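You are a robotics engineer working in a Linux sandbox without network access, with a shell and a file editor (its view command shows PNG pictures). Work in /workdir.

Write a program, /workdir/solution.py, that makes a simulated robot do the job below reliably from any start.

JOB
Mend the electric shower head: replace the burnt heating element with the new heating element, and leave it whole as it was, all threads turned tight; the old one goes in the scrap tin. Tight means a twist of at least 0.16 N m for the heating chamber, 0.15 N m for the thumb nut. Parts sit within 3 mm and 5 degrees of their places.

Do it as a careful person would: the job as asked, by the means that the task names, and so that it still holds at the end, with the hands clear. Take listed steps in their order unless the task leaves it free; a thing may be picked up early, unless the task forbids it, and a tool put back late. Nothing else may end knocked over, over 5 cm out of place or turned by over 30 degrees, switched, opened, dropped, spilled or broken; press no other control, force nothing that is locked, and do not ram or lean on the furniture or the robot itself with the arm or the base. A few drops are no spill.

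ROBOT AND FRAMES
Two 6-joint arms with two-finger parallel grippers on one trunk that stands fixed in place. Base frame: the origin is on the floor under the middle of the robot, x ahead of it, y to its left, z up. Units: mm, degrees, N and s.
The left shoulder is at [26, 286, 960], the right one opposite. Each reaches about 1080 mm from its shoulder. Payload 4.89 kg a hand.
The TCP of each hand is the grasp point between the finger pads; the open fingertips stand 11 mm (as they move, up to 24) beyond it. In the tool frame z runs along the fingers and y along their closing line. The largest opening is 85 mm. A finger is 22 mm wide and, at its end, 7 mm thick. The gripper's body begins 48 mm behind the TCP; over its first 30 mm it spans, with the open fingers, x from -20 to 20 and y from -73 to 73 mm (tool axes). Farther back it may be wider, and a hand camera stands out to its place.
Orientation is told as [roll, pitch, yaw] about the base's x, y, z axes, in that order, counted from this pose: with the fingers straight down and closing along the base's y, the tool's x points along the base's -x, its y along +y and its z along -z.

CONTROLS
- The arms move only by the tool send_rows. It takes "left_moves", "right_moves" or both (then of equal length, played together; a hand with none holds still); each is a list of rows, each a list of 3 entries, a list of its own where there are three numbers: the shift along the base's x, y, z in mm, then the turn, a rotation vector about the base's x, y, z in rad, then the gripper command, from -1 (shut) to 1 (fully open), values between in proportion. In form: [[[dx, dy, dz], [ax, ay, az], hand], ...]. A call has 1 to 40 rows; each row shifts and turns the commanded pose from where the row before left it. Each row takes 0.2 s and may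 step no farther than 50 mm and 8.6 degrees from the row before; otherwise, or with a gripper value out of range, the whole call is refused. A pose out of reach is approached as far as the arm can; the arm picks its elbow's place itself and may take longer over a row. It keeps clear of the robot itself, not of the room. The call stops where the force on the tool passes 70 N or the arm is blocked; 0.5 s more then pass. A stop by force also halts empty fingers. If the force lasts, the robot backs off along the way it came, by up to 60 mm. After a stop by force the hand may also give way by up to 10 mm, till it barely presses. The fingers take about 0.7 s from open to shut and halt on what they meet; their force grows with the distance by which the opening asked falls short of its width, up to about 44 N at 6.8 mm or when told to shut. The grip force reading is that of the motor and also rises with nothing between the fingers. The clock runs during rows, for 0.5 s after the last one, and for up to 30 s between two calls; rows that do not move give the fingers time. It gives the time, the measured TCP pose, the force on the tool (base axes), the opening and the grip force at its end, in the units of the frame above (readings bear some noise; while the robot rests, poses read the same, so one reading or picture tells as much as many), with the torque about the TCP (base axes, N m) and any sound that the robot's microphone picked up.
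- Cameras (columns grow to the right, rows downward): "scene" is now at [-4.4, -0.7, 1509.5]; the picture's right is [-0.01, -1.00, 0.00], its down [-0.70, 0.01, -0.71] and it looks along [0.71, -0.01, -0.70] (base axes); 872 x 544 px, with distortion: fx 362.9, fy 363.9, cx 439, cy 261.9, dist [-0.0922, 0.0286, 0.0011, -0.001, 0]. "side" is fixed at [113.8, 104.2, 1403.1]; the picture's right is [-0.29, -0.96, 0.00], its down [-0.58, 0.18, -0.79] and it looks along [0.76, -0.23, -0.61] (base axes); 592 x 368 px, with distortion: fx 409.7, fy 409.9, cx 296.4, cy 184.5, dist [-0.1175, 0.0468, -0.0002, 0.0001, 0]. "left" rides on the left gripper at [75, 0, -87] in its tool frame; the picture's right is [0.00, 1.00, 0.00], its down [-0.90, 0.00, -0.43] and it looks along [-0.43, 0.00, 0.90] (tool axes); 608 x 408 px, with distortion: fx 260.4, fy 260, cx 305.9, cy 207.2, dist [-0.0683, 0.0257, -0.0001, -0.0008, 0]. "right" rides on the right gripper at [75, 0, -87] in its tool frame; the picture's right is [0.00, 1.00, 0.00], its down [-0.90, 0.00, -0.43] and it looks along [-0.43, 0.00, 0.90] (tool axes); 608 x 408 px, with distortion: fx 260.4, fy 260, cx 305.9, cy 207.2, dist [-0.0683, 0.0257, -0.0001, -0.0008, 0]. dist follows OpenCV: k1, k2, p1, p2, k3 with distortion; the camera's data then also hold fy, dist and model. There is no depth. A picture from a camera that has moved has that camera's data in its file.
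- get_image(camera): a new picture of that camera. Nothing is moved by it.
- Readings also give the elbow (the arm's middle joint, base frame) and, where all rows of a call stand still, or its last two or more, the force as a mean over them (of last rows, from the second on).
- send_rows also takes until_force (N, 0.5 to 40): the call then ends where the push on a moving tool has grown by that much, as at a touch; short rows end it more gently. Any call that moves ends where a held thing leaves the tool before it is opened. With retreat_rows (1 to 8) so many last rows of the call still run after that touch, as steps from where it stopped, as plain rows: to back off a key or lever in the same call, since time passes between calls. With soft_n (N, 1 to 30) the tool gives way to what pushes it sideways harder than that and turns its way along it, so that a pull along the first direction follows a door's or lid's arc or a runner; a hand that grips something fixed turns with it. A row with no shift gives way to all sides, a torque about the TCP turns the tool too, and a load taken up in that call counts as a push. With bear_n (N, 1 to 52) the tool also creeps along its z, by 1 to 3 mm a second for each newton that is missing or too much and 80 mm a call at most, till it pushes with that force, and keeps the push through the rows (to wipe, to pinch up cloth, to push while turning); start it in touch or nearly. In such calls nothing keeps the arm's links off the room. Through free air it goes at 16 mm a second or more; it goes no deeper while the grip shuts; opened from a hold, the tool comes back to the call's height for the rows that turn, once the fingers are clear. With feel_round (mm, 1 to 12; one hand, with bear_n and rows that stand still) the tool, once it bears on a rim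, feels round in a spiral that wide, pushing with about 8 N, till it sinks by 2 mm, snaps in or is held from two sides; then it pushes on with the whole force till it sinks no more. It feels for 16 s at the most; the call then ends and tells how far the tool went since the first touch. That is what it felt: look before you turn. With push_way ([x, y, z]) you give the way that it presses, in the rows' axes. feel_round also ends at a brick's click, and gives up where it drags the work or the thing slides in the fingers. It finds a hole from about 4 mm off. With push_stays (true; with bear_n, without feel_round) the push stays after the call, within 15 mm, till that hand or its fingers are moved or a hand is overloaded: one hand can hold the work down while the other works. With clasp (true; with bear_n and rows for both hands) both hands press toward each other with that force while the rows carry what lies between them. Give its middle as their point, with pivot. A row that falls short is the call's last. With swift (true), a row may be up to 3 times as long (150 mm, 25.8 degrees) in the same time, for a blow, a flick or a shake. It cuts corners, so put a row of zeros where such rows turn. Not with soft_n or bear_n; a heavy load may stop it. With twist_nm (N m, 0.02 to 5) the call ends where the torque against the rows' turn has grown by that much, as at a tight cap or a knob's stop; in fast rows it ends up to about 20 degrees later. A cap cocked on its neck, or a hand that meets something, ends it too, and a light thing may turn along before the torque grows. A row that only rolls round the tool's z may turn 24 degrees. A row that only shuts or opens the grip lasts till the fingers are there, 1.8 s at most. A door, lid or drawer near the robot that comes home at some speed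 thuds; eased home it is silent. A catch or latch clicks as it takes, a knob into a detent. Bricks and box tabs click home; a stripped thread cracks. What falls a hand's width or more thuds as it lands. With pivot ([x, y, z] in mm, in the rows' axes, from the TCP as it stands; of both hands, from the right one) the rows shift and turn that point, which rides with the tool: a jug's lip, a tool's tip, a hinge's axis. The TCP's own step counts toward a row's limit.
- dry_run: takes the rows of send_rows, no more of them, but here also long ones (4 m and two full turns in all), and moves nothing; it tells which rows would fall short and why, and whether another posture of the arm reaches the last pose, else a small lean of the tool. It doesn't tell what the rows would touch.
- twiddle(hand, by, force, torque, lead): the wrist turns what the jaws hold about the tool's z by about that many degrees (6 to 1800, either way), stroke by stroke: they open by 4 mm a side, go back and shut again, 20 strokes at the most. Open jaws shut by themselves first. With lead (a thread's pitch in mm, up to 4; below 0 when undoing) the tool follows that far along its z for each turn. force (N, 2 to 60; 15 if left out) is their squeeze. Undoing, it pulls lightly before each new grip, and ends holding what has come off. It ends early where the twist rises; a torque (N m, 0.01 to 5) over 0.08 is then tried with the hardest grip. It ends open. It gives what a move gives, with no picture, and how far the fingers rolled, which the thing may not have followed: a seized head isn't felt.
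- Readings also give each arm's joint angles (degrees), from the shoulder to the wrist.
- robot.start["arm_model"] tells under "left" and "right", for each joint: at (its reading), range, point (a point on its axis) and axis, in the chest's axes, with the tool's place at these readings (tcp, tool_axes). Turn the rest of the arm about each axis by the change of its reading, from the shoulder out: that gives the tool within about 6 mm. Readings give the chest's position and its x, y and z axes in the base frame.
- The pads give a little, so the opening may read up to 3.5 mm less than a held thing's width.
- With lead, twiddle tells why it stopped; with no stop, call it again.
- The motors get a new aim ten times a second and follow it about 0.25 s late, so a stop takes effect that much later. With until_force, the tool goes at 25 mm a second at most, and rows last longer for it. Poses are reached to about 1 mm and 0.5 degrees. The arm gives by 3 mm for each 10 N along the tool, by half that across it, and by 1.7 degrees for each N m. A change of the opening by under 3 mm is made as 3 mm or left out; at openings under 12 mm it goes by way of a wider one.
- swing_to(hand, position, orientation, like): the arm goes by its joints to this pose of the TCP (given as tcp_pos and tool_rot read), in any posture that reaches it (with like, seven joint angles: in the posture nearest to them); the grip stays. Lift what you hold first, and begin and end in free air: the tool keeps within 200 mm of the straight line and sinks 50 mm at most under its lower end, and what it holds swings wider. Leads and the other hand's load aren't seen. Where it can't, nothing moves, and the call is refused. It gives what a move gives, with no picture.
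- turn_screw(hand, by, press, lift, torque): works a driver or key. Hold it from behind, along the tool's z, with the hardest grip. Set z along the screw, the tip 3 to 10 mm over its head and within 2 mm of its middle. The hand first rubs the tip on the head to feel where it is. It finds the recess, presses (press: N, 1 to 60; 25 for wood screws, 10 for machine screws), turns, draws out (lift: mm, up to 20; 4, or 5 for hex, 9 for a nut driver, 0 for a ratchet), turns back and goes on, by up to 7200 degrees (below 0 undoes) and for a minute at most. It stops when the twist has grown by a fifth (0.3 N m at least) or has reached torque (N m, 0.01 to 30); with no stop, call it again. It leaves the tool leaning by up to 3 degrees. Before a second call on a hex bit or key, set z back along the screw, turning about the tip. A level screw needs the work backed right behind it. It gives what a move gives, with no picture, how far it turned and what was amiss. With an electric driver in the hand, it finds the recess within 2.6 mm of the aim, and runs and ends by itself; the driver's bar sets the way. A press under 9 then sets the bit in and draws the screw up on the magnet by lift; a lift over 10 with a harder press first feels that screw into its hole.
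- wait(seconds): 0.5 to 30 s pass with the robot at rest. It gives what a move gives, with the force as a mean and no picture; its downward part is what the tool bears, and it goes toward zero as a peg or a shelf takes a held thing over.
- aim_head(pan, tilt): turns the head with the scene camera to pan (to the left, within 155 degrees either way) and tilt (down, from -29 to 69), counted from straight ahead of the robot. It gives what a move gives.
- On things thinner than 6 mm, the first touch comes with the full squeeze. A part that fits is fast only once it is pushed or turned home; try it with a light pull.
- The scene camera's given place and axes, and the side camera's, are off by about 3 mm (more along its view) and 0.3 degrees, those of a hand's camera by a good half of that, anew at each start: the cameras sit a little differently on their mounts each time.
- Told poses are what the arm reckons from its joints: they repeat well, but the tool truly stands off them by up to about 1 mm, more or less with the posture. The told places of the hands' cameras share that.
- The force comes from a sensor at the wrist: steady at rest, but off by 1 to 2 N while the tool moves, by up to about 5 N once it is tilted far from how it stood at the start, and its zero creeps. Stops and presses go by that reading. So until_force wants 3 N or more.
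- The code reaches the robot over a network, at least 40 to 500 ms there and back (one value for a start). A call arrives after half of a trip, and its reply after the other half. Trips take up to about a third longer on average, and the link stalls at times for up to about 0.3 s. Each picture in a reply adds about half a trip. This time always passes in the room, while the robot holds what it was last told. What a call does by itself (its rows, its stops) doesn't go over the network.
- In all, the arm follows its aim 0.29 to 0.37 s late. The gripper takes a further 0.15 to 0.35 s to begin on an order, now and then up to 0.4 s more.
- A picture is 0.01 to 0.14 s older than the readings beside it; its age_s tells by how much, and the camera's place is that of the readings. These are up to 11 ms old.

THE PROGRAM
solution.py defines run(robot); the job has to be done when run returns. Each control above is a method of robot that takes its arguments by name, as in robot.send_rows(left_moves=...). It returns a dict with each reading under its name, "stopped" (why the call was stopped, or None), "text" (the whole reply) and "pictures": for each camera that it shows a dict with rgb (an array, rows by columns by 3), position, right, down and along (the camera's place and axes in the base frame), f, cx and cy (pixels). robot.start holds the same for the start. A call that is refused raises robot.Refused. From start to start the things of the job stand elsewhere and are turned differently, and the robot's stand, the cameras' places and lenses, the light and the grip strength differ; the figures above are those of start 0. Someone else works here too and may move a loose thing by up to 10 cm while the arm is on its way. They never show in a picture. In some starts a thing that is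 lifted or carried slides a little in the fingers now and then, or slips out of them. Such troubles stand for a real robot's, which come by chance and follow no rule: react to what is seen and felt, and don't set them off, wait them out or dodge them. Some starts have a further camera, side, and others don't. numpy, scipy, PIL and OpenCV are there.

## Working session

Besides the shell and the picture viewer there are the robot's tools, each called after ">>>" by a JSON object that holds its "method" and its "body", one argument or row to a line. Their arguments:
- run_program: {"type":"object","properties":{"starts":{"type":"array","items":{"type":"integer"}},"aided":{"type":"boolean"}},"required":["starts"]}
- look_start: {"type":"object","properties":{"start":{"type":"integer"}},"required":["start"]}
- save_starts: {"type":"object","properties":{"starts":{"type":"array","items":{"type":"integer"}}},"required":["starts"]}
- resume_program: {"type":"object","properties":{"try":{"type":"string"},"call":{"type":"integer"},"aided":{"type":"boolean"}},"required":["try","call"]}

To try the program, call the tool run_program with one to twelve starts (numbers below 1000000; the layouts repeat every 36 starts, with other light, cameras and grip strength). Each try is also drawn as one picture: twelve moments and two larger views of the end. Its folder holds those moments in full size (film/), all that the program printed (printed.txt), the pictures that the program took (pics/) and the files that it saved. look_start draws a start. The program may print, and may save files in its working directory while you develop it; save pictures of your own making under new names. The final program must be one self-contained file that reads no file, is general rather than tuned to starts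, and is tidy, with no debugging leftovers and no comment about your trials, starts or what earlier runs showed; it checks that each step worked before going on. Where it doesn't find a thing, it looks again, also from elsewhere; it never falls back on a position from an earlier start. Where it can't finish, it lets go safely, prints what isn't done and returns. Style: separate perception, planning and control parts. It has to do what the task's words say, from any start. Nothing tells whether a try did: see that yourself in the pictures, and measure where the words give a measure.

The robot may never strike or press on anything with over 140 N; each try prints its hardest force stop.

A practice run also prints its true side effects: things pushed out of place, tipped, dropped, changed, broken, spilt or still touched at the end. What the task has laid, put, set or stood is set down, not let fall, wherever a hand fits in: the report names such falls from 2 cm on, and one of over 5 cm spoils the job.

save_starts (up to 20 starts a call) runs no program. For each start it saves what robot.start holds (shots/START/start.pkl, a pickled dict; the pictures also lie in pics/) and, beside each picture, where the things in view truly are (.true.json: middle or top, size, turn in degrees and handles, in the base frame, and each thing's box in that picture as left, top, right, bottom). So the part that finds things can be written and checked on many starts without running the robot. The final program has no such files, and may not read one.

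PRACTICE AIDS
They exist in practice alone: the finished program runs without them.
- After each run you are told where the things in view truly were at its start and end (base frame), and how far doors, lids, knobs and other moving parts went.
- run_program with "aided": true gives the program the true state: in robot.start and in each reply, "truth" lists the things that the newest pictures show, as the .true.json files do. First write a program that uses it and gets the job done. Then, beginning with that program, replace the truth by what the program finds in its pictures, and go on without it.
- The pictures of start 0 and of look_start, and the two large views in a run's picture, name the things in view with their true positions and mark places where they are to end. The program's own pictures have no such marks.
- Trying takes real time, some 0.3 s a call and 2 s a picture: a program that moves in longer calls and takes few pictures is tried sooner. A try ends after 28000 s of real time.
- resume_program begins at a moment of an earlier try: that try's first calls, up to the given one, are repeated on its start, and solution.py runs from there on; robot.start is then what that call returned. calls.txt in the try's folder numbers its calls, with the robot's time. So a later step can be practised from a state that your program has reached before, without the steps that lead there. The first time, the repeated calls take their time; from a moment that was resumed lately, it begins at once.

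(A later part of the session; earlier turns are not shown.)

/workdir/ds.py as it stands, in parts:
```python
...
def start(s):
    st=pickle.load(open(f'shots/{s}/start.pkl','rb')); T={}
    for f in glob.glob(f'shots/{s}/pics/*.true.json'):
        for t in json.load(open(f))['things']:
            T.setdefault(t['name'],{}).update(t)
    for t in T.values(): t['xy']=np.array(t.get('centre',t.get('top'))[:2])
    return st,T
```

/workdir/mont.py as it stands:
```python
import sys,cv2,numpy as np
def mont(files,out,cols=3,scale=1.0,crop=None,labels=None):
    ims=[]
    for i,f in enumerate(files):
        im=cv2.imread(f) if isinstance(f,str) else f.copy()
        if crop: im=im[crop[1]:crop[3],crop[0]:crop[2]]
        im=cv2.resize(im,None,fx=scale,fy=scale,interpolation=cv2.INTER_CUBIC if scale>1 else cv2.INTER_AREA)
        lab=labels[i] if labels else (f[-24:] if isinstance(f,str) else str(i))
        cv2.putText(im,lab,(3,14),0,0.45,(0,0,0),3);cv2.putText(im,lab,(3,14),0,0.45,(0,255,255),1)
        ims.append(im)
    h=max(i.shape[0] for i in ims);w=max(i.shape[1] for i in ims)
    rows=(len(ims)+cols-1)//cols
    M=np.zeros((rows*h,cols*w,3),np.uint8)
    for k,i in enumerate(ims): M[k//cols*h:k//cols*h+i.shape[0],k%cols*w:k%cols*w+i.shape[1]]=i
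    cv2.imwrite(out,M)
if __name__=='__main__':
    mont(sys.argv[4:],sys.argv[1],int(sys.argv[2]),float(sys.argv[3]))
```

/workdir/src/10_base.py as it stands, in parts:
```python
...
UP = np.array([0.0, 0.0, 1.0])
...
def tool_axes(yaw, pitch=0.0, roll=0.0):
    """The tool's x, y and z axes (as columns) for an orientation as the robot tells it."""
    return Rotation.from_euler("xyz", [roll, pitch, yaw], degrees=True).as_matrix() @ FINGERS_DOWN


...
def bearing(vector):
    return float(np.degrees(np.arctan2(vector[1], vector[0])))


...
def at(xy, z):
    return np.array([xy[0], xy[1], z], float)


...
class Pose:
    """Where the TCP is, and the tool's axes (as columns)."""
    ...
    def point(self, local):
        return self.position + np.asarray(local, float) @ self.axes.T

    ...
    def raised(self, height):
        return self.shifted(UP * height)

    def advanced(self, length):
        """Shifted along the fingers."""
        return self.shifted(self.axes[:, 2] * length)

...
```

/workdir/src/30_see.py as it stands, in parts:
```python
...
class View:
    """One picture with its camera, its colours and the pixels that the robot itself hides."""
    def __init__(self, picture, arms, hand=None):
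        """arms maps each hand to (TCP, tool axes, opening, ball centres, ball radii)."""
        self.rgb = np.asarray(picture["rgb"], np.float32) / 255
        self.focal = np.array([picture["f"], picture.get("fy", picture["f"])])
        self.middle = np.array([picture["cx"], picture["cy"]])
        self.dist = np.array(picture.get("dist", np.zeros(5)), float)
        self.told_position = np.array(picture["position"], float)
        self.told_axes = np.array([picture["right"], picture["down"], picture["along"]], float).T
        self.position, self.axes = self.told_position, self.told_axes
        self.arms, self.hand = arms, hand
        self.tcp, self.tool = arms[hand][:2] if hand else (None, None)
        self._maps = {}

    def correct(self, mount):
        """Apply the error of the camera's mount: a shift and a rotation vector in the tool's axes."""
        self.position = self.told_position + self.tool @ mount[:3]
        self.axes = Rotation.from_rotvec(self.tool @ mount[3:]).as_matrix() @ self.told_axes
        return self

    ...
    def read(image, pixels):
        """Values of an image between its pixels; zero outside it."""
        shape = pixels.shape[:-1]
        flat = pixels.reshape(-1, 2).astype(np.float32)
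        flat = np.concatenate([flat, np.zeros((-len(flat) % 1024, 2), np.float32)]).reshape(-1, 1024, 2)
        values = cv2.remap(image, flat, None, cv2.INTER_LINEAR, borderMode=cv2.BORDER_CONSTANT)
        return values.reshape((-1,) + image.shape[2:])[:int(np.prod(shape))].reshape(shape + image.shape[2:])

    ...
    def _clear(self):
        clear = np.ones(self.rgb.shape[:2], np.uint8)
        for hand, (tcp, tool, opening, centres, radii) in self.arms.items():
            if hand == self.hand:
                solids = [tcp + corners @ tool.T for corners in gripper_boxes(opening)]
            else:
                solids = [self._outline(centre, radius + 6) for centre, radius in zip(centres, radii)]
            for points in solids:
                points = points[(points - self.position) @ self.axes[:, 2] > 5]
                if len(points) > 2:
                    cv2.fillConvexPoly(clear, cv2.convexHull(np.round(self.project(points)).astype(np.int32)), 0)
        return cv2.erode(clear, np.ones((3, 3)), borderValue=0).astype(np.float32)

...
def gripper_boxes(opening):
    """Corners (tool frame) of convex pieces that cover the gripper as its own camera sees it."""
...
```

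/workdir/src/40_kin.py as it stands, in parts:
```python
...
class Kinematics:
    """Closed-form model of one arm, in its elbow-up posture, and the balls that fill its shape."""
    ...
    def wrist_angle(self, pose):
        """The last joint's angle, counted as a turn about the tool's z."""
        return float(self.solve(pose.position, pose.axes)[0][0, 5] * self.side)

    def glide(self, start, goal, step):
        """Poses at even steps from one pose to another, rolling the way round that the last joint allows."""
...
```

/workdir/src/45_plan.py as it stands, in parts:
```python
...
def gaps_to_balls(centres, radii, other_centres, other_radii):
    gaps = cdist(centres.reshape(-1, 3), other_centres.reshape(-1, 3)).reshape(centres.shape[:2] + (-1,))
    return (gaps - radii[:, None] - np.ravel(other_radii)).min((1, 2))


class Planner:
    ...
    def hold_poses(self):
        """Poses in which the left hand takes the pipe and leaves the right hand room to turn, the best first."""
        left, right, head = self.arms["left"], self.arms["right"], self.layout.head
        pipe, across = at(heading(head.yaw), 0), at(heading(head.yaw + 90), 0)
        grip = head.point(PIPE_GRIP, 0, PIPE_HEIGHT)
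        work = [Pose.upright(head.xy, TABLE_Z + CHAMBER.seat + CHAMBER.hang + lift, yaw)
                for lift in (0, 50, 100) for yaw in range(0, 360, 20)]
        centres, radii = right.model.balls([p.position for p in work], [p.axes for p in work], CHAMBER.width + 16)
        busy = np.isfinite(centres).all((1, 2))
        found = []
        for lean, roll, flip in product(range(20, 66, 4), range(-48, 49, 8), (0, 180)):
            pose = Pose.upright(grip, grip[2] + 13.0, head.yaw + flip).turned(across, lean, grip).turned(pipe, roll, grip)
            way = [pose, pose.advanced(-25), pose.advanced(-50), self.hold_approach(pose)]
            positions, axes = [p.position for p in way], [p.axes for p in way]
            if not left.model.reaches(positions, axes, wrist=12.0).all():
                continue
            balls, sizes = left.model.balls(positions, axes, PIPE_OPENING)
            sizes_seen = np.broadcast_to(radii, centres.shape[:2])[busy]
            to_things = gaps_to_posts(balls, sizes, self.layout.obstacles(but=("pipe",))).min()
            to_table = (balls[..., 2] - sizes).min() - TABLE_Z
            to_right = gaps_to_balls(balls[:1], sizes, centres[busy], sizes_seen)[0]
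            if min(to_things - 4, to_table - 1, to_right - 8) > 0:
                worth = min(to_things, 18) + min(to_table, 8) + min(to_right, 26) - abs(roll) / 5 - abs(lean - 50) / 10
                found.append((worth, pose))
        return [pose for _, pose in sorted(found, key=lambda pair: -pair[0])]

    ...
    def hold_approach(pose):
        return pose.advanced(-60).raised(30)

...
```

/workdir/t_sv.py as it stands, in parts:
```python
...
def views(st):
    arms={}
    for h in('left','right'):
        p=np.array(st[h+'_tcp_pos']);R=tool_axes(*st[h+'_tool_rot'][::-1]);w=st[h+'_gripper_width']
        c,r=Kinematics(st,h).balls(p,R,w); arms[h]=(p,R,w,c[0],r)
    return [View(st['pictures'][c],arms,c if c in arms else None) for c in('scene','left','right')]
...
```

View /workdir/v/a.png

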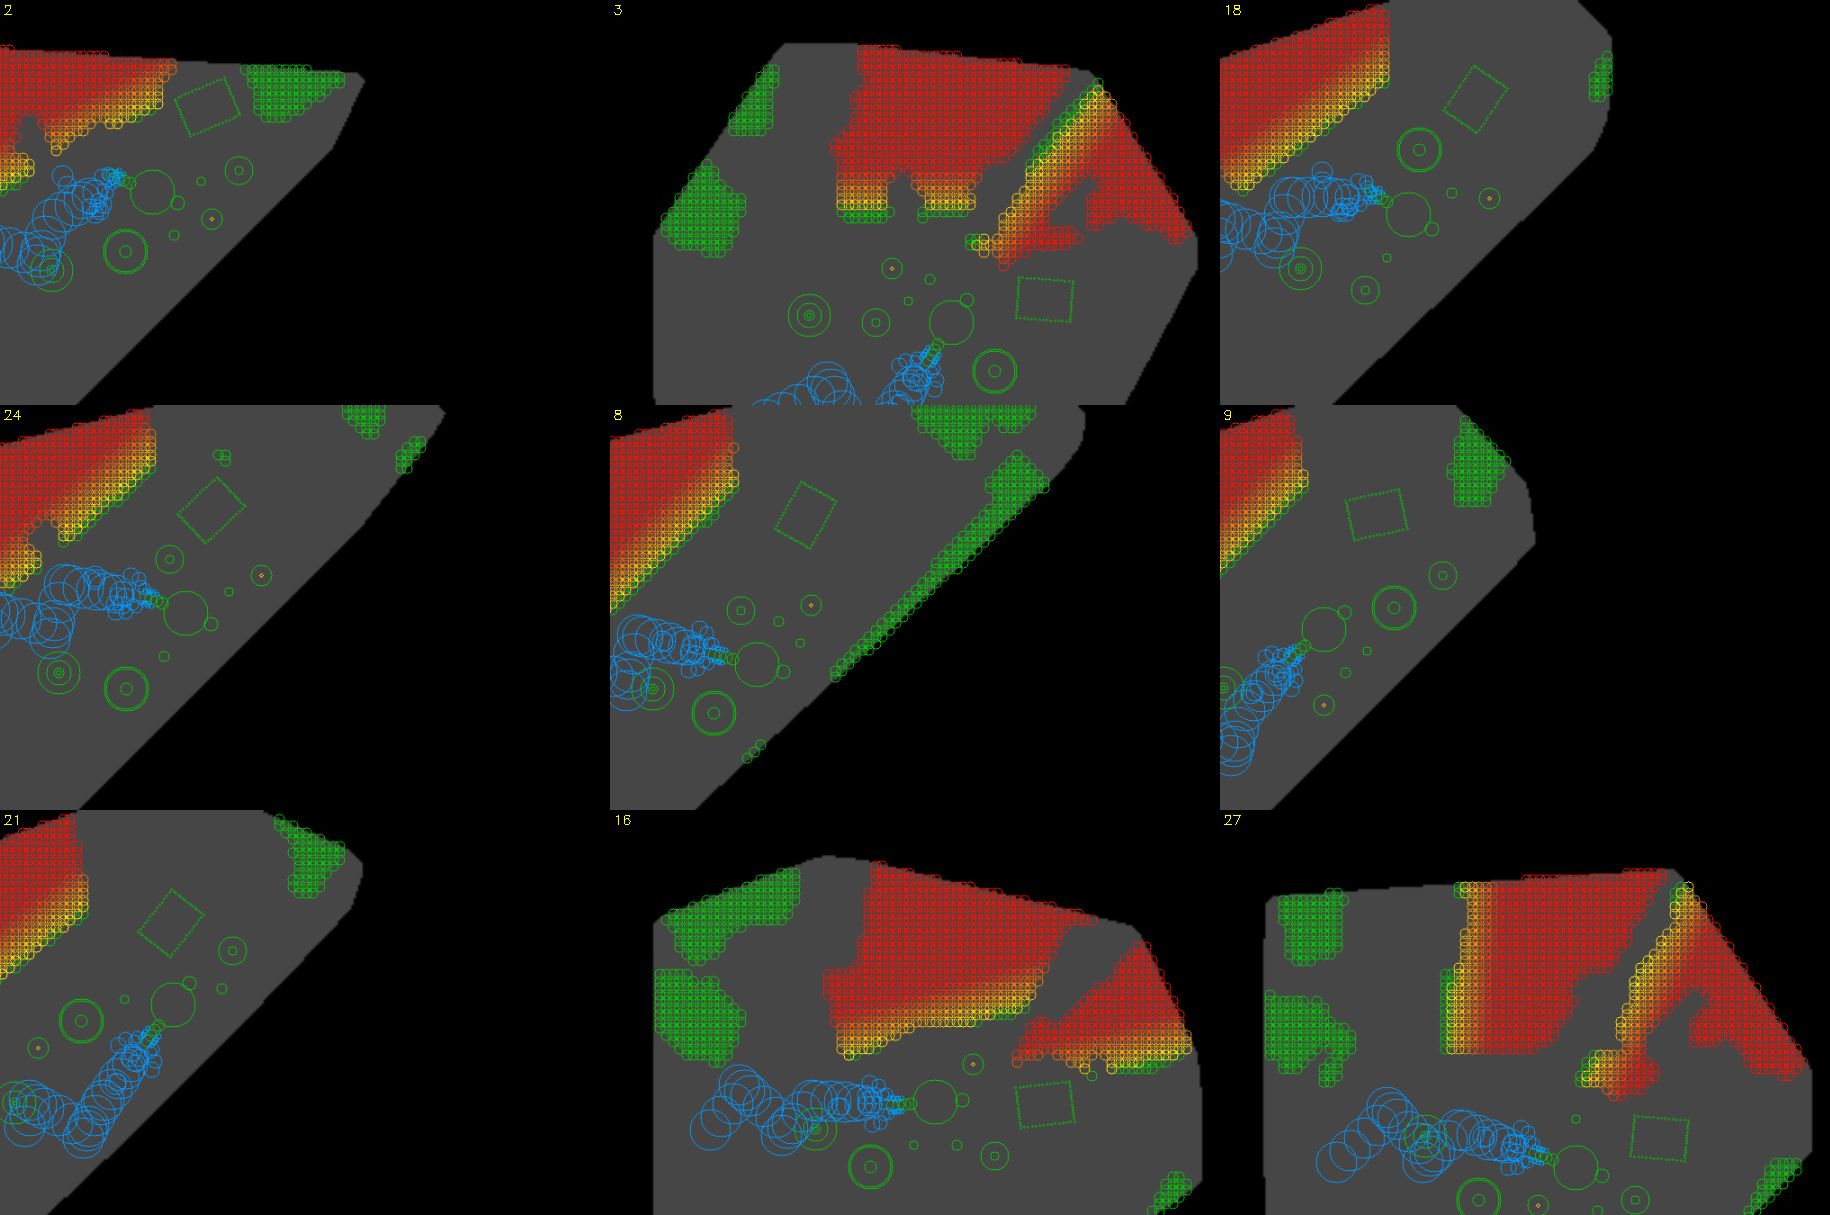

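```bash
cd /workdir; python3 - <<'EOF'
s=open('src/45_plan.py').read()
s=s.replace("to_right = gaps_to_balls(balls[:1], sizes, centres[busy], sizes_seen)[0]","to_right = gaps_to_balls(balls[::3], sizes, centres[busy], sizes_seen).min()")
s=s.replace("return pose.advanced(-60).raised(30)","return pose.advanced(-45).raised(25)")
s=s.replace("way = [pose, pose.advanced(-25), pose.advanced(-50), self.hold_approach(pose)]","way = [pose, pose.advanced(-15), pose.advanced(-30), self.hold_approach(pose)]")
open('src/45_plan.py','w').write(s)
EOF
cat > src/50_control.py <<'EOF'


# ======================================================================================
# Control
# ======================================================================================

class Arm:
    """Moves one arm and its fingers, and gives its readings."""
    GIVE = 0.3      # mm for each N along the tool

    def __init__(self, rig, hand):
        self.rig, self.hand = rig, hand
        self.model = Kinematics(rig.readings, hand)
        self.asked = self.opening
        self.holding = False

    def _reading(self, name):
        return self.rig.readings[f"{self.hand}_{name}"]

    @property
    def pose(self):
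        return Pose(np.array(self._reading("tcp_pos"), float), tool_axes(*self._reading("tool_rot")[::-1]))

    @property
    def opening(self):
        return float(self._reading("gripper_width"))

    @property
    def lift(self):
        """The upward force on the tool."""
        return float(self._reading("wrist_force")[2])

    @property
    def twist(self):
        """The torque on the tool about the vertical."""
        return float(self._reading("ft_torque")[2])

    def balls(self):
        centres, radii = self.model.balls(self.pose.position, self.pose.axes, self.opening)
        return centres[0], radii

    def send(self, steps, still=0, **options):
        """Run steps of (shift, rotation vector), then rest for some rows. Returns why it stopped, or None."""
        fingers = float(np.clip(self.asked / 42.5 - 1, -1, 1))
        rows = [[[float(v) for v in shift], [float(v) for v in rotation], fingers] for shift, rotation in steps]
        rows += [[[0, 0, 0], [0, 0, 0], fingers]] * still
        for first in range(0, len(rows), 40):
            stopped = self.rig.call("send_rows", **{f"{self.hand}_moves": rows[first:first + 40]}, **options)["stopped"]
            if stopped:
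                return stopped
        return None

    def follow(self, poses, **options):
        steps = [(b.position - a.position, Rotation.from_matrix(b.axes @ a.axes.T).as_rotvec())
                 for a, b in zip([self.pose] + poses, poses)]
        return self.send(steps, **options)

    def move(self, corners, step=45.0):
        """Go through free air along straight lines, pausing at each corner. Returns why it stopped, or None."""
        poses, here = [], self.pose
        for corner in corners:
            if np.linalg.norm(corner.position - here.position) + 100 * np.abs(corner.axes - here.axes).max() > 0.1:
                poses += self.model.glide(here, corner, step) + [corner]
                here = corner
        return self.follow(poses)

    def settle(self, goal):
        """Take out what is left between the tool and a pose in free air."""
        for _ in range(3):
            if np.linalg.norm(self.pose.position - goal.position) < 0.3 and np.abs(self.pose.axes - goal.axes).max() < 0.005:
                return
            self.follow(self.model.glide(self.pose, goal, 10.0), still=1)

    def feel(self, goal, force, step=5.0):
        """Go slowly toward a pose till something is touched. Returns why it stopped, or None."""
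        return self.follow(self.model.glide(self.pose, goal, step), until_force=force)

    def nudge(self, height, step=1.5, still=2):
        """Raise (or lower) the commanded pose, whatever load the tool bears."""
        count = int(np.ceil(abs(height) / step))
        return self.send([(UP * height / count, np.zeros(3))] * count, still)

    def roll(self, degrees, rise=0.0, step=22.0, **options):
        """Turn the upright tool about the vertical, anticlockwise as seen from above."""
        count = max(int(np.ceil(abs(degrees) / step)), 1)
        return self.send([(UP * rise / count, UP * np.radians(degrees) / count)] * count, **options)

    def roll_room(self):
        """How far the upright tool can still turn clockwise (below zero) and anticlockwise."""
        wrist = self.model.wrist_angle(self.pose)
        return wrist - WRIST_RANGE, wrist + WRIST_RANGE

    def rest(self):
        """Stand still for a moment, so that the force readings are steady."""
        self.send([], still=3)

    def open(self, opening):
        self.asked, self.holding = min(opening, 85.0), False
        if abs(self.opening - self.asked) > 2:
            self.send([], still=2)

    def grip(self, width, squeeze=0.0):
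        """Shut the fingers, and tell whether they hold something of that width."""
        self.asked = squeeze
        self.send([], still=2)
        self.holding = self.holds(width)
        return self.holding

    def holds(self, width):
        return -2.8 < self.opening - width < 2.5


class Rig:
    """The robot, with its latest readings, its arms and its cameras."""

    def __init__(self, robot):
        self.robot, self.readings = robot, dict(robot.start)
        self.arms = {hand: Arm(self, hand) for hand in ("left", "right")}
        self.mount = np.zeros(6)

    def call(self, control, **arguments):
        reply = getattr(self.robot, control)(**arguments)
        self.readings.update(reply)
        return reply

    def view(self, camera, picture):
        arms = {hand: (arm.pose, arm.opening, *arm.balls()) for hand, arm in self.arms.items()}
        view = View(picture, arms, camera if camera in arms else None)
        return view.correct(self.mount) if camera == "right" else view

    def look(self, camera="right"):
        return self.view(camera, self.call("get_image", camera=camera)["pictures"][camera])

    def face(self, xy):
        """Turn the scene camera toward a place on the table."""
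        sight = at(xy, TABLE_Z) - self.robot.start["pictures"]["scene"]["position"]
        self.call("aim_head", pan=bearing(sight), tilt=min(bearing((np.hypot(*sight[:2]), -sight[2])), 65.0))
EOF
sed -i 's/^CAMERA_IN_TOOL = .*/WRIST_RANGE = 166.0     # how far the last joint is turned either way/' src/10_base.py
python3 - <<'EOF'
s=open('/workdir/src/30_see.py').read()
s=s.replace('"""arms maps each hand to (TCP, tool axes, opening, ball centres, ball radii)."""','"""arms maps each hand to (pose, opening, ball centres, ball radii); hand is the one it rides on."""')
s=s.replace("self.tcp, self.tool = arms[hand][:2] if hand else (None, None)","self.tool = arms[hand][0] if hand else None")
s=s.replace("self.position = self.told_position + self.tool @ mount[:3]","self.position = self.told_position + self.tool.axes @ mount[:3]")
s=s.replace("Rotation.from_rotvec(self.tool @ mount[3:])","Rotation.from_rotvec(self.tool.axes @ mount[3:])")
s=s.replace("for hand, (tcp, tool, opening, centres, radii) in self.arms.items():","for hand, (pose, opening, centres, radii) in self.arms.items():")
s=s.replace("solids = [tcp + corners @ tool.T for corners in gripper_boxes(opening)]","solids = [pose.point(corners) for corners in gripper_boxes(opening)]")
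open('/workdir/src/30_see.py','w').write(s)
t=open('/workdir/t_sv.py').read()
t=t.replace("arms[h]=(p,R,w,c[0],r)","arms[h]=(Pose(p,R),w,c[0],r)")
open('/workdir/t_sv.py','w').write(t)
EOF
python3 t_plan.py 3 16 27 34 2; grep -c . runs/008_start1/printed.txt; grep -h "TEXT\|push\|pull" runs/008_start1/printed.txt | cut -c1-220 | head -70
```

```text
3 holds 34 lean 48 roll -8 cam down route [831] 0.7s | 107/-90 107/-45 144/0 168/0 178/0 | tin lean 35 way -33 cam down route [870] | block gap 26 2.3s
16 holds 39 lean 48 roll 0 cam down route [831] 1.3s | 107/-30 111/30 197/-15 178/0 119/-15 | tin lean 40 way -2 cam down route [867] | block gap -60 3.3s
27 holds 35 lean 48 roll 0 cam down route [831] 0.9s | 107/105 108/-45 228/30 150/0 119/0 | tin lean 40 way -22 cam down route [867] | block gap -68 4.1s
34 holds 64 lean 48 roll 0 cam down route [831] 1.1s | 107/30 111/-30 170/0 180/-60 180/0 | tin lean 40 way -34 cam down route [867] | block gap -29 2.9s
2 holds 3 lean 24 roll 40 cam down route [833] 1.5s | 107/105 111/75 145/15 198/0 145/0 | tin lean 40 way 10 cam down route [867] | block gap -49 2.8s
116
pull right t 367.8 p [668.6, -85.4, 817.6] r [0.1, 0.1, 90.0] F [0.3, -0.1, -2.1] T [0.05, 0.02, 0.03] w 24.8 gf 26.1 j [17.7, 38.7, 0.0, 87.5, 126.1, 90.1, -72.3] STOP None
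   TEXT: right joints allow a turn about the tool's z of: [240.0, -100.0] ["right joints allow a turn about the tool's z of"]
pull right t 369.2 p [668.7, -85.5, 818.3] r [0.0, 0.1, 90.0] F [0.1, -0.1, -3.9] T [0.04, -0.01, 0.03] w 24.8 gf 26.9 j [17.7, 38.6, 0.0, 87.6, 126.2, 90.1, -72.3] STOP None
   TEXT: right joints allow a turn about the tool's z of: [240.0, -100.0] ["right joints allow a turn about the tool's z of"]
pull right t 370.5 p [668.6, -85.5, 818.7] r [-0.1, 0.1, 90.0] F [-0.5, 0.1, -4.6] T [0.0, -0.14, 0.03] w 24.8 gf 27.0 j [17.7, 38.6, 0.0, 87.7, 126.3, 90.1, -72.3] STOP None
   TEXT: right joints allow a turn about the tool's z of: [240.0, -100.0] ["right joints allow a turn about the tool's z of"]
pull right t 371.9 p [668.7, -85.4, 821.9] r [0.2, 0.1, 90.0] F [0.0, 0.3, 0.0] T [-0.01, 0.0, -0.01] w 24.8 gf 26.8 j [17.7, 38.4, 0.0, 87.3, 125.5, 90.1, -72.3] STOP None
   TEXT: right joints allow a turn about the tool's z of: [240.0, -100.0] | heard: pop ["right joints allow a turn about the tool's z of", 'heard']
pull right t 373.2 p [668.7, -85.4, 823.1] r [0.2, 0.1, 90.0] F [0.2, -0.1, -0.3] T [0.03, 0.03, -0.01] w 24.8 gf 26.7 j [17.7, 38.3, 0.0, 87.2, 125.4, 90.1, -72.3] STOP None
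   TEXT: right joints allow a turn about the tool's z of: [240.0, -100.0] ["right joints allow a turn about the tool's z of"]
pull right t 374.6 p [668.7, -85.5, 823.9] r [0.2, 0.1, 90.0] F [0.5, -0.1, -0.2] T [0.03, 0.07, -0.02] w 24.8 gf 26.7 j [17.7, 38.3, 0.0, 87.2, 125.3, 90.1, -72.3] STOP None
   TEXT: right joints allow a turn about the tool's z of: [240.0, -100.0] ["right joints allow a turn about the tool's z of"]
pull right t 376.0 p [668.8, -85.1, 825.5] r [0.2, 0.1, 90.0] F [0.2, 0.1, -0.7] T [0.0, 0.02, -0.02] w 24.8 gf 26.7 j [17.7, 38.1, 0.0, 87.1, 125.1, 90.1, -72.3] STOP None
   TEXT: right joints allow a turn about the tool's z of: [240.0, -100.0] ["right joints allow a turn about the tool's z of"]
pull right t 377.3 p [669.0, -85.3, 826.4] r [0.2, 0.1, 90.0] F [0.4, -0.1, -0.6] T [0.03, 0.06, -0.03] w 24.8 gf 27.1 j [17.7, 38.1, 0.0, 87.1, 125.0, 90.1, -72.3] STOP None
   TEXT: right joints allow a turn about the tool's z of: [240.0, -100.0] ["right joints allow a turn about the tool's z of"]
pull right t 378.7 p [668.9, -85.3, 828.0] r [0.2, 0.1, 90.0] F [0.4, 0.3, -0.5] T [-0.02, 0.05, -0.02] w 24.8 gf 26.5 j [17.7, 38.0, 0.0, 87.0, 124.8, 90.1, -72.3] STOP None
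   TEXT: right joints allow a turn about the tool's z of: [240.0, -100.0] ["right joints allow a turn about the tool's z of"]
pull right t 380.1 p [668.8, -85.4, 829.0] r [0.2, 0.1, 90.0] F [0.5, 0.1, -0.3] T [0.0, 0.06, -0.01] w 24.8 gf 27.0 j [17.7, 37.9, 0.0, 87.0, 124.7, 90.1, -72.3] STOP None
   TEXT: right joints allow a turn about the tool's z of: [240.0, -100.0] ["right joints allow a turn about the tool's z of"]
   TEXT: right joints allow a turn about the tool's z of: [180.0, -160.0] | stopped in row 13 (right hand): the force on the tool changed by as much as was asked; the commanded pose now lies on the row's line, as far alo
   TEXT: right joints allow a turn about the tool's z of: [180.0, -160.0] ["right joints allow a turn about the tool's z of"]
pull right t 412.0 p [617.9, 137.6, 814.3] r [0.0, 0.1, 30.0] F [0.0, 0.1, 0.1] T [0.01, 0.01, -0.01] w 24.8 gf 26.9 j [35.2, 50.3, 0.0, 66.3, 116.5, 90.0, 5.2] STOP None
   TEXT: right joints allow a turn about the tool's z of: [170.0, -180.0] ["right joints allow a turn about the tool's z of"]
pull right t 413.4 p [618.0, 137.6, 815.1] r [0.0, 0.1, 30.0] F [0.1, -0.2, 0.2] T [0.05, 0.02, -0.02] w 24.8 gf 26.9 j [35.2, 50.2, 0.0, 66.2, 116.4, 90.0, 5.2] STOP None
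   TEXT: right joints allow a turn about the tool's z of: [170.0, -180.0] ["right joints allow a turn about the tool's z of"]
pull right t 414.7 p [617.8, 137.6, 817.3] r [0.0, 0.1, 30.0] F [0.1, 0.1, -0.3] T [0.01, 0.03, 0.0] w 24.8 gf 27.0 j [35.2, 50.1, 0.0, 66.2, 116.2, 90.0, 5.2] STOP None
   TEXT: right joints allow a turn about the tool's z of: [170.0, -180.0] ["right joints allow a turn about the tool's z of"]
pull right t 416.1 p [617.9, 137.8, 817.9] r [0.0, 0.1, 30.0] F [0.3, 0.1, -0.6] T [0.0, 0.05, -0.01] w 24.8 gf 26.9 j [35.2, 50.0, 0.0, 66.1, 116.1, 90.0, 5.2] STOP None
   TEXT: right joints allow a turn about the tool's z of: [170.0, -180.0] ["right joints allow a turn about the tool's z of"]
push right t 423.9 p [668.3, -86.1, 833.2] r [0.1, 0.1, 89.8] F [0.1, -0.1, 0.6] T [0.04, 0.02, 0.01] w 24.8 gf 26.2 j [17.6, 37.4, 0.0, 87.0, 124.3, 90.1, -72.1] STOP None
   TEXT: right joints allow a turn about the tool's z of: [240.0, -100.0] ["right joints allow a turn about the tool's z of"]
push right t 425.3 p [668.3, -86.1, 832.0] r [0.1, 0.1, 89.8] F [-0.2, -0.2, 0.5] T [0.06, -0.02, 0.01] w 24.8 gf 26.7 j [17.6, 37.5, 0.0, 87.1, 124.4, 90.1, -72.1] STOP None
   TEXT: right joints allow a turn about the tool's z of: [240.0, -100.0] ["right joints allow a turn about the tool's z of"]
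push right t 426.7 p [668.1, -86.1, 830.4] r [0.1, 0.1, 89.8] F [-0.2, -0.5, 0.5] T [0.1, -0.02, 0.02] w 24.8 gf 27.0 j [17.6, 37.7, 0.0, 87.1, 124.7, 90.1, -72.1] STOP None
   TEXT: right joints allow a turn about the tool's z of: [240.0, -100.0] ["right joints allow a turn about the tool's z of"]
push right t 428.0 p [668.3, -86.2, 829.3] r [0.1, 0.1, 89.8] F [0.0, -0.3, 0.2] T [0.06, 0.01, 0.02] w 24.8 gf 26.7 j [17.6, 37.7, 0.0, 87.2, 124.8, 90.1, -72.1] STOP None
   TEXT: right joints allow a turn about the tool's z of: [240.0, -100.0] ["right joints allow a turn about the tool's z of"]
push right t 429.4 p [668.4, -86.4, 827.1] r [0.1, 0.1, 89.8] F [0.0, -0.3, 0.4] T [0.06, 0.0, 0.02] w 24.8 gf 26.7 j [17.6, 37.9, 0.0, 87.3, 125.0, 90.1, -72.1] STOP None
   TEXT: right joints allow a turn about the tool's z of: [240.0, -100.0] ["right joints allow a turn about the tool's z of"]
push right t 430.7 p [668.6, -86.4, 826.0] r [0.1, 0.1, 89.8] F [-0.2, 0.0, 0.2] T [0.04, -0.03, 0.02] w 24.8 gf 27.0 j [17.6, 38.0, 0.0, 87.3, 125.1, 90.1, -72.1] STOP None
   TEXT: right joints allow a turn about the tool's z of: [240.0, -100.0] ["right joints allow a turn about the tool's z of"]
push right t 432.1 p [668.4, -86.2, 825.2] r [0.1, 0.1, 89.8] F [0.0, 0.1, 0.6] T [0.05, 0.0, 0.02] w 24.8 gf 26.9 j [17.6, 38.1, 0.0, 87.4, 125.3, 90.1, -72.2] STOP None
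   TEXT: right joints allow a turn about the tool's z of: [240.0, -100.0] ["right joints allow a turn about the tool's z of"]
push right t 433.5 p [668.4, -86.1, 823.1] r [0.1, 0.1, 89.8] F [0.2, 0.7, 0.6] T [0.01, 0.0, 0.02] w 24.8 gf 26.4 j [17.6, 38.2, 0.0, 87.4, 125.5, 90.0, -72.2] STOP None
   TEXT: right joints allow a turn about the tool's z of: [240.0, -100.0] ["right joints allow a turn about the tool's z of"]
push right t 434.8 p [668.4, -86.3, 821.9] r [0.1, 0.1, 89.8] F [0.4, 0.2, 0.4] T [0.04, 0.04, 0.0] w 24.8 gf 26.7 j [17.6, 38.3, 0.0, 87.5, 125.6, 90.1, -72.1] STOP None
   TEXT: right joints allow a turn about the tool's z of: [240.0, -100.0] ["right joints allow a turn about the tool's z of"]
push right t 436.2 p [668.3, -86.3, 820.0] r [0.1, 0.1, 89.8] F [0.2, -0.1, 0.5] T [0.07, 0.03, 0.0] w 24.8 gf 26.8 j [17.6, 38.5, 0.0, 87.5, 125.9, 90.1, -72.1] STOP None
   TEXT: right joints allow a turn about the tool's z of: [240.0, -100.0] ["right joints allow a turn about the tool's z of"]
push right t 437.6 p [668.5, -86.2, 818.6] r [0.1, 0.1, 89.8] F [0.4, -0.3, 0.4] T [0.08, 0.07, 0.0] w 24.8 gf 26.6 j [17.6, 38.6, 0.0, 87.6, 126.0, 90.1, -72.1] STOP None
   TEXT: right joints allow a turn about the tool's z of: [240.0, -100.0] ["right joints allow a turn about the tool's z of"]
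push right t 438.9 p [668.4, -86.2, 817.7] r [0.1, 0.1, 89.8] F [0.2, -0.6, 2.5] T [0.11, 0.03, 0.01] w 24.8 gf 27.1 j [17.6, 38.7, 0.0, 87.6, 126.2, 90.1, -72.1] STOP None
   TEXT: right joints allow a turn about the tool's z of: [240.0, -100.0] ["right joints allow a turn about the tool's z of"]
push right t 440.3 p [668.5, -86.2, 817.6] r [0.1, 0.1, 89.8] F [-0.1, -0.2, 5.1] T [0.01, 0.06, 0.01] w 24.8 gf 26.8 j [17.6, 38.7, 0.0, 87.6, 126.2, 90.1, -72.1] STOP None
   TEXT: right joints allow a turn about the tool's z of: [240.0, -100.0] ["right joints allow a turn about the tool's z of"]
push right t 441.7 p [668.6, -86.1, 817.6] r [0.1, 0.1, 89.8] F [-0.7, -0.6, 7.1] T [0.03, 0.05, 0.01] w 24.8 gf 26.4 j [17.6, 38.7, 0.0, 87.6, 126.2, 90.1, -72.1] STOP None
   TEXT: right joints allow a turn about the tool's z of: [240.0, -100.0] ["right joints allow a turn about the tool's z of"]
push right t 443.0 p [668.5, -86.0, 817.5] r [-0.1, 0.1, 89.8] F [0.4, -0.6, 11.2] T [-0.01, 0.07, 0.01] w 24.8 gf 27.0 j [17.7, 38.7, 0.0, 87.7, 126.5, 90.1, -72.1] STOP None
   TEXT: right joints allow a turn about the tool's z of: [240.0, -100.0] ["right joints allow a turn about the tool's z of"]
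push right t 444.4 p [668.8, -85.9, 817.4] r [0.0, 0.1, 89.8] F [-0.5, -1.2, 13.6] T [0.01, 0.09, 0.01] w 24.8 gf 26.4 j [17.7, 38.8, 0.0, 87.6, 126.3, 90.1, -72.1] STOP None
   TEXT: right joints allow a turn about the tool's z of: [240.0, -100.0] ["right joints allow a turn about the tool's z of"]
push right t 445.8 p [668.2, -85.7, 816.5] r [-0.1, 0.1, 89.8] F [-1.3, -2.3, 15.6] T [0.08, 0.15, 0.01] w 24.8 gf 26.8 j [17.7, 38.8, 0.0, 87.7, 126.6, 90.2, -72.1] STOP None
   TEXT: right joints allow a turn about the tool's z of: [240.0, -100.0] | heard: snap ["right joints allow a turn about the tool's z of", 'heard']
push right t 447.1 p [668.3, -85.7, 816.5] r [-0.1, 0.1, 89.8] F [-3.5, -2.3, 17.8] T [0.03, 0.19, 0.0] w 24.8 gf 26.8 j [17.7, 38.8, 0.0, 87.7, 126.5, 90.1, -72.1] STOP None
   TEXT: right joints allow a turn about the tool's z of: [240.0, -100.0] ["right joints allow a turn about the tool's z of"]
```

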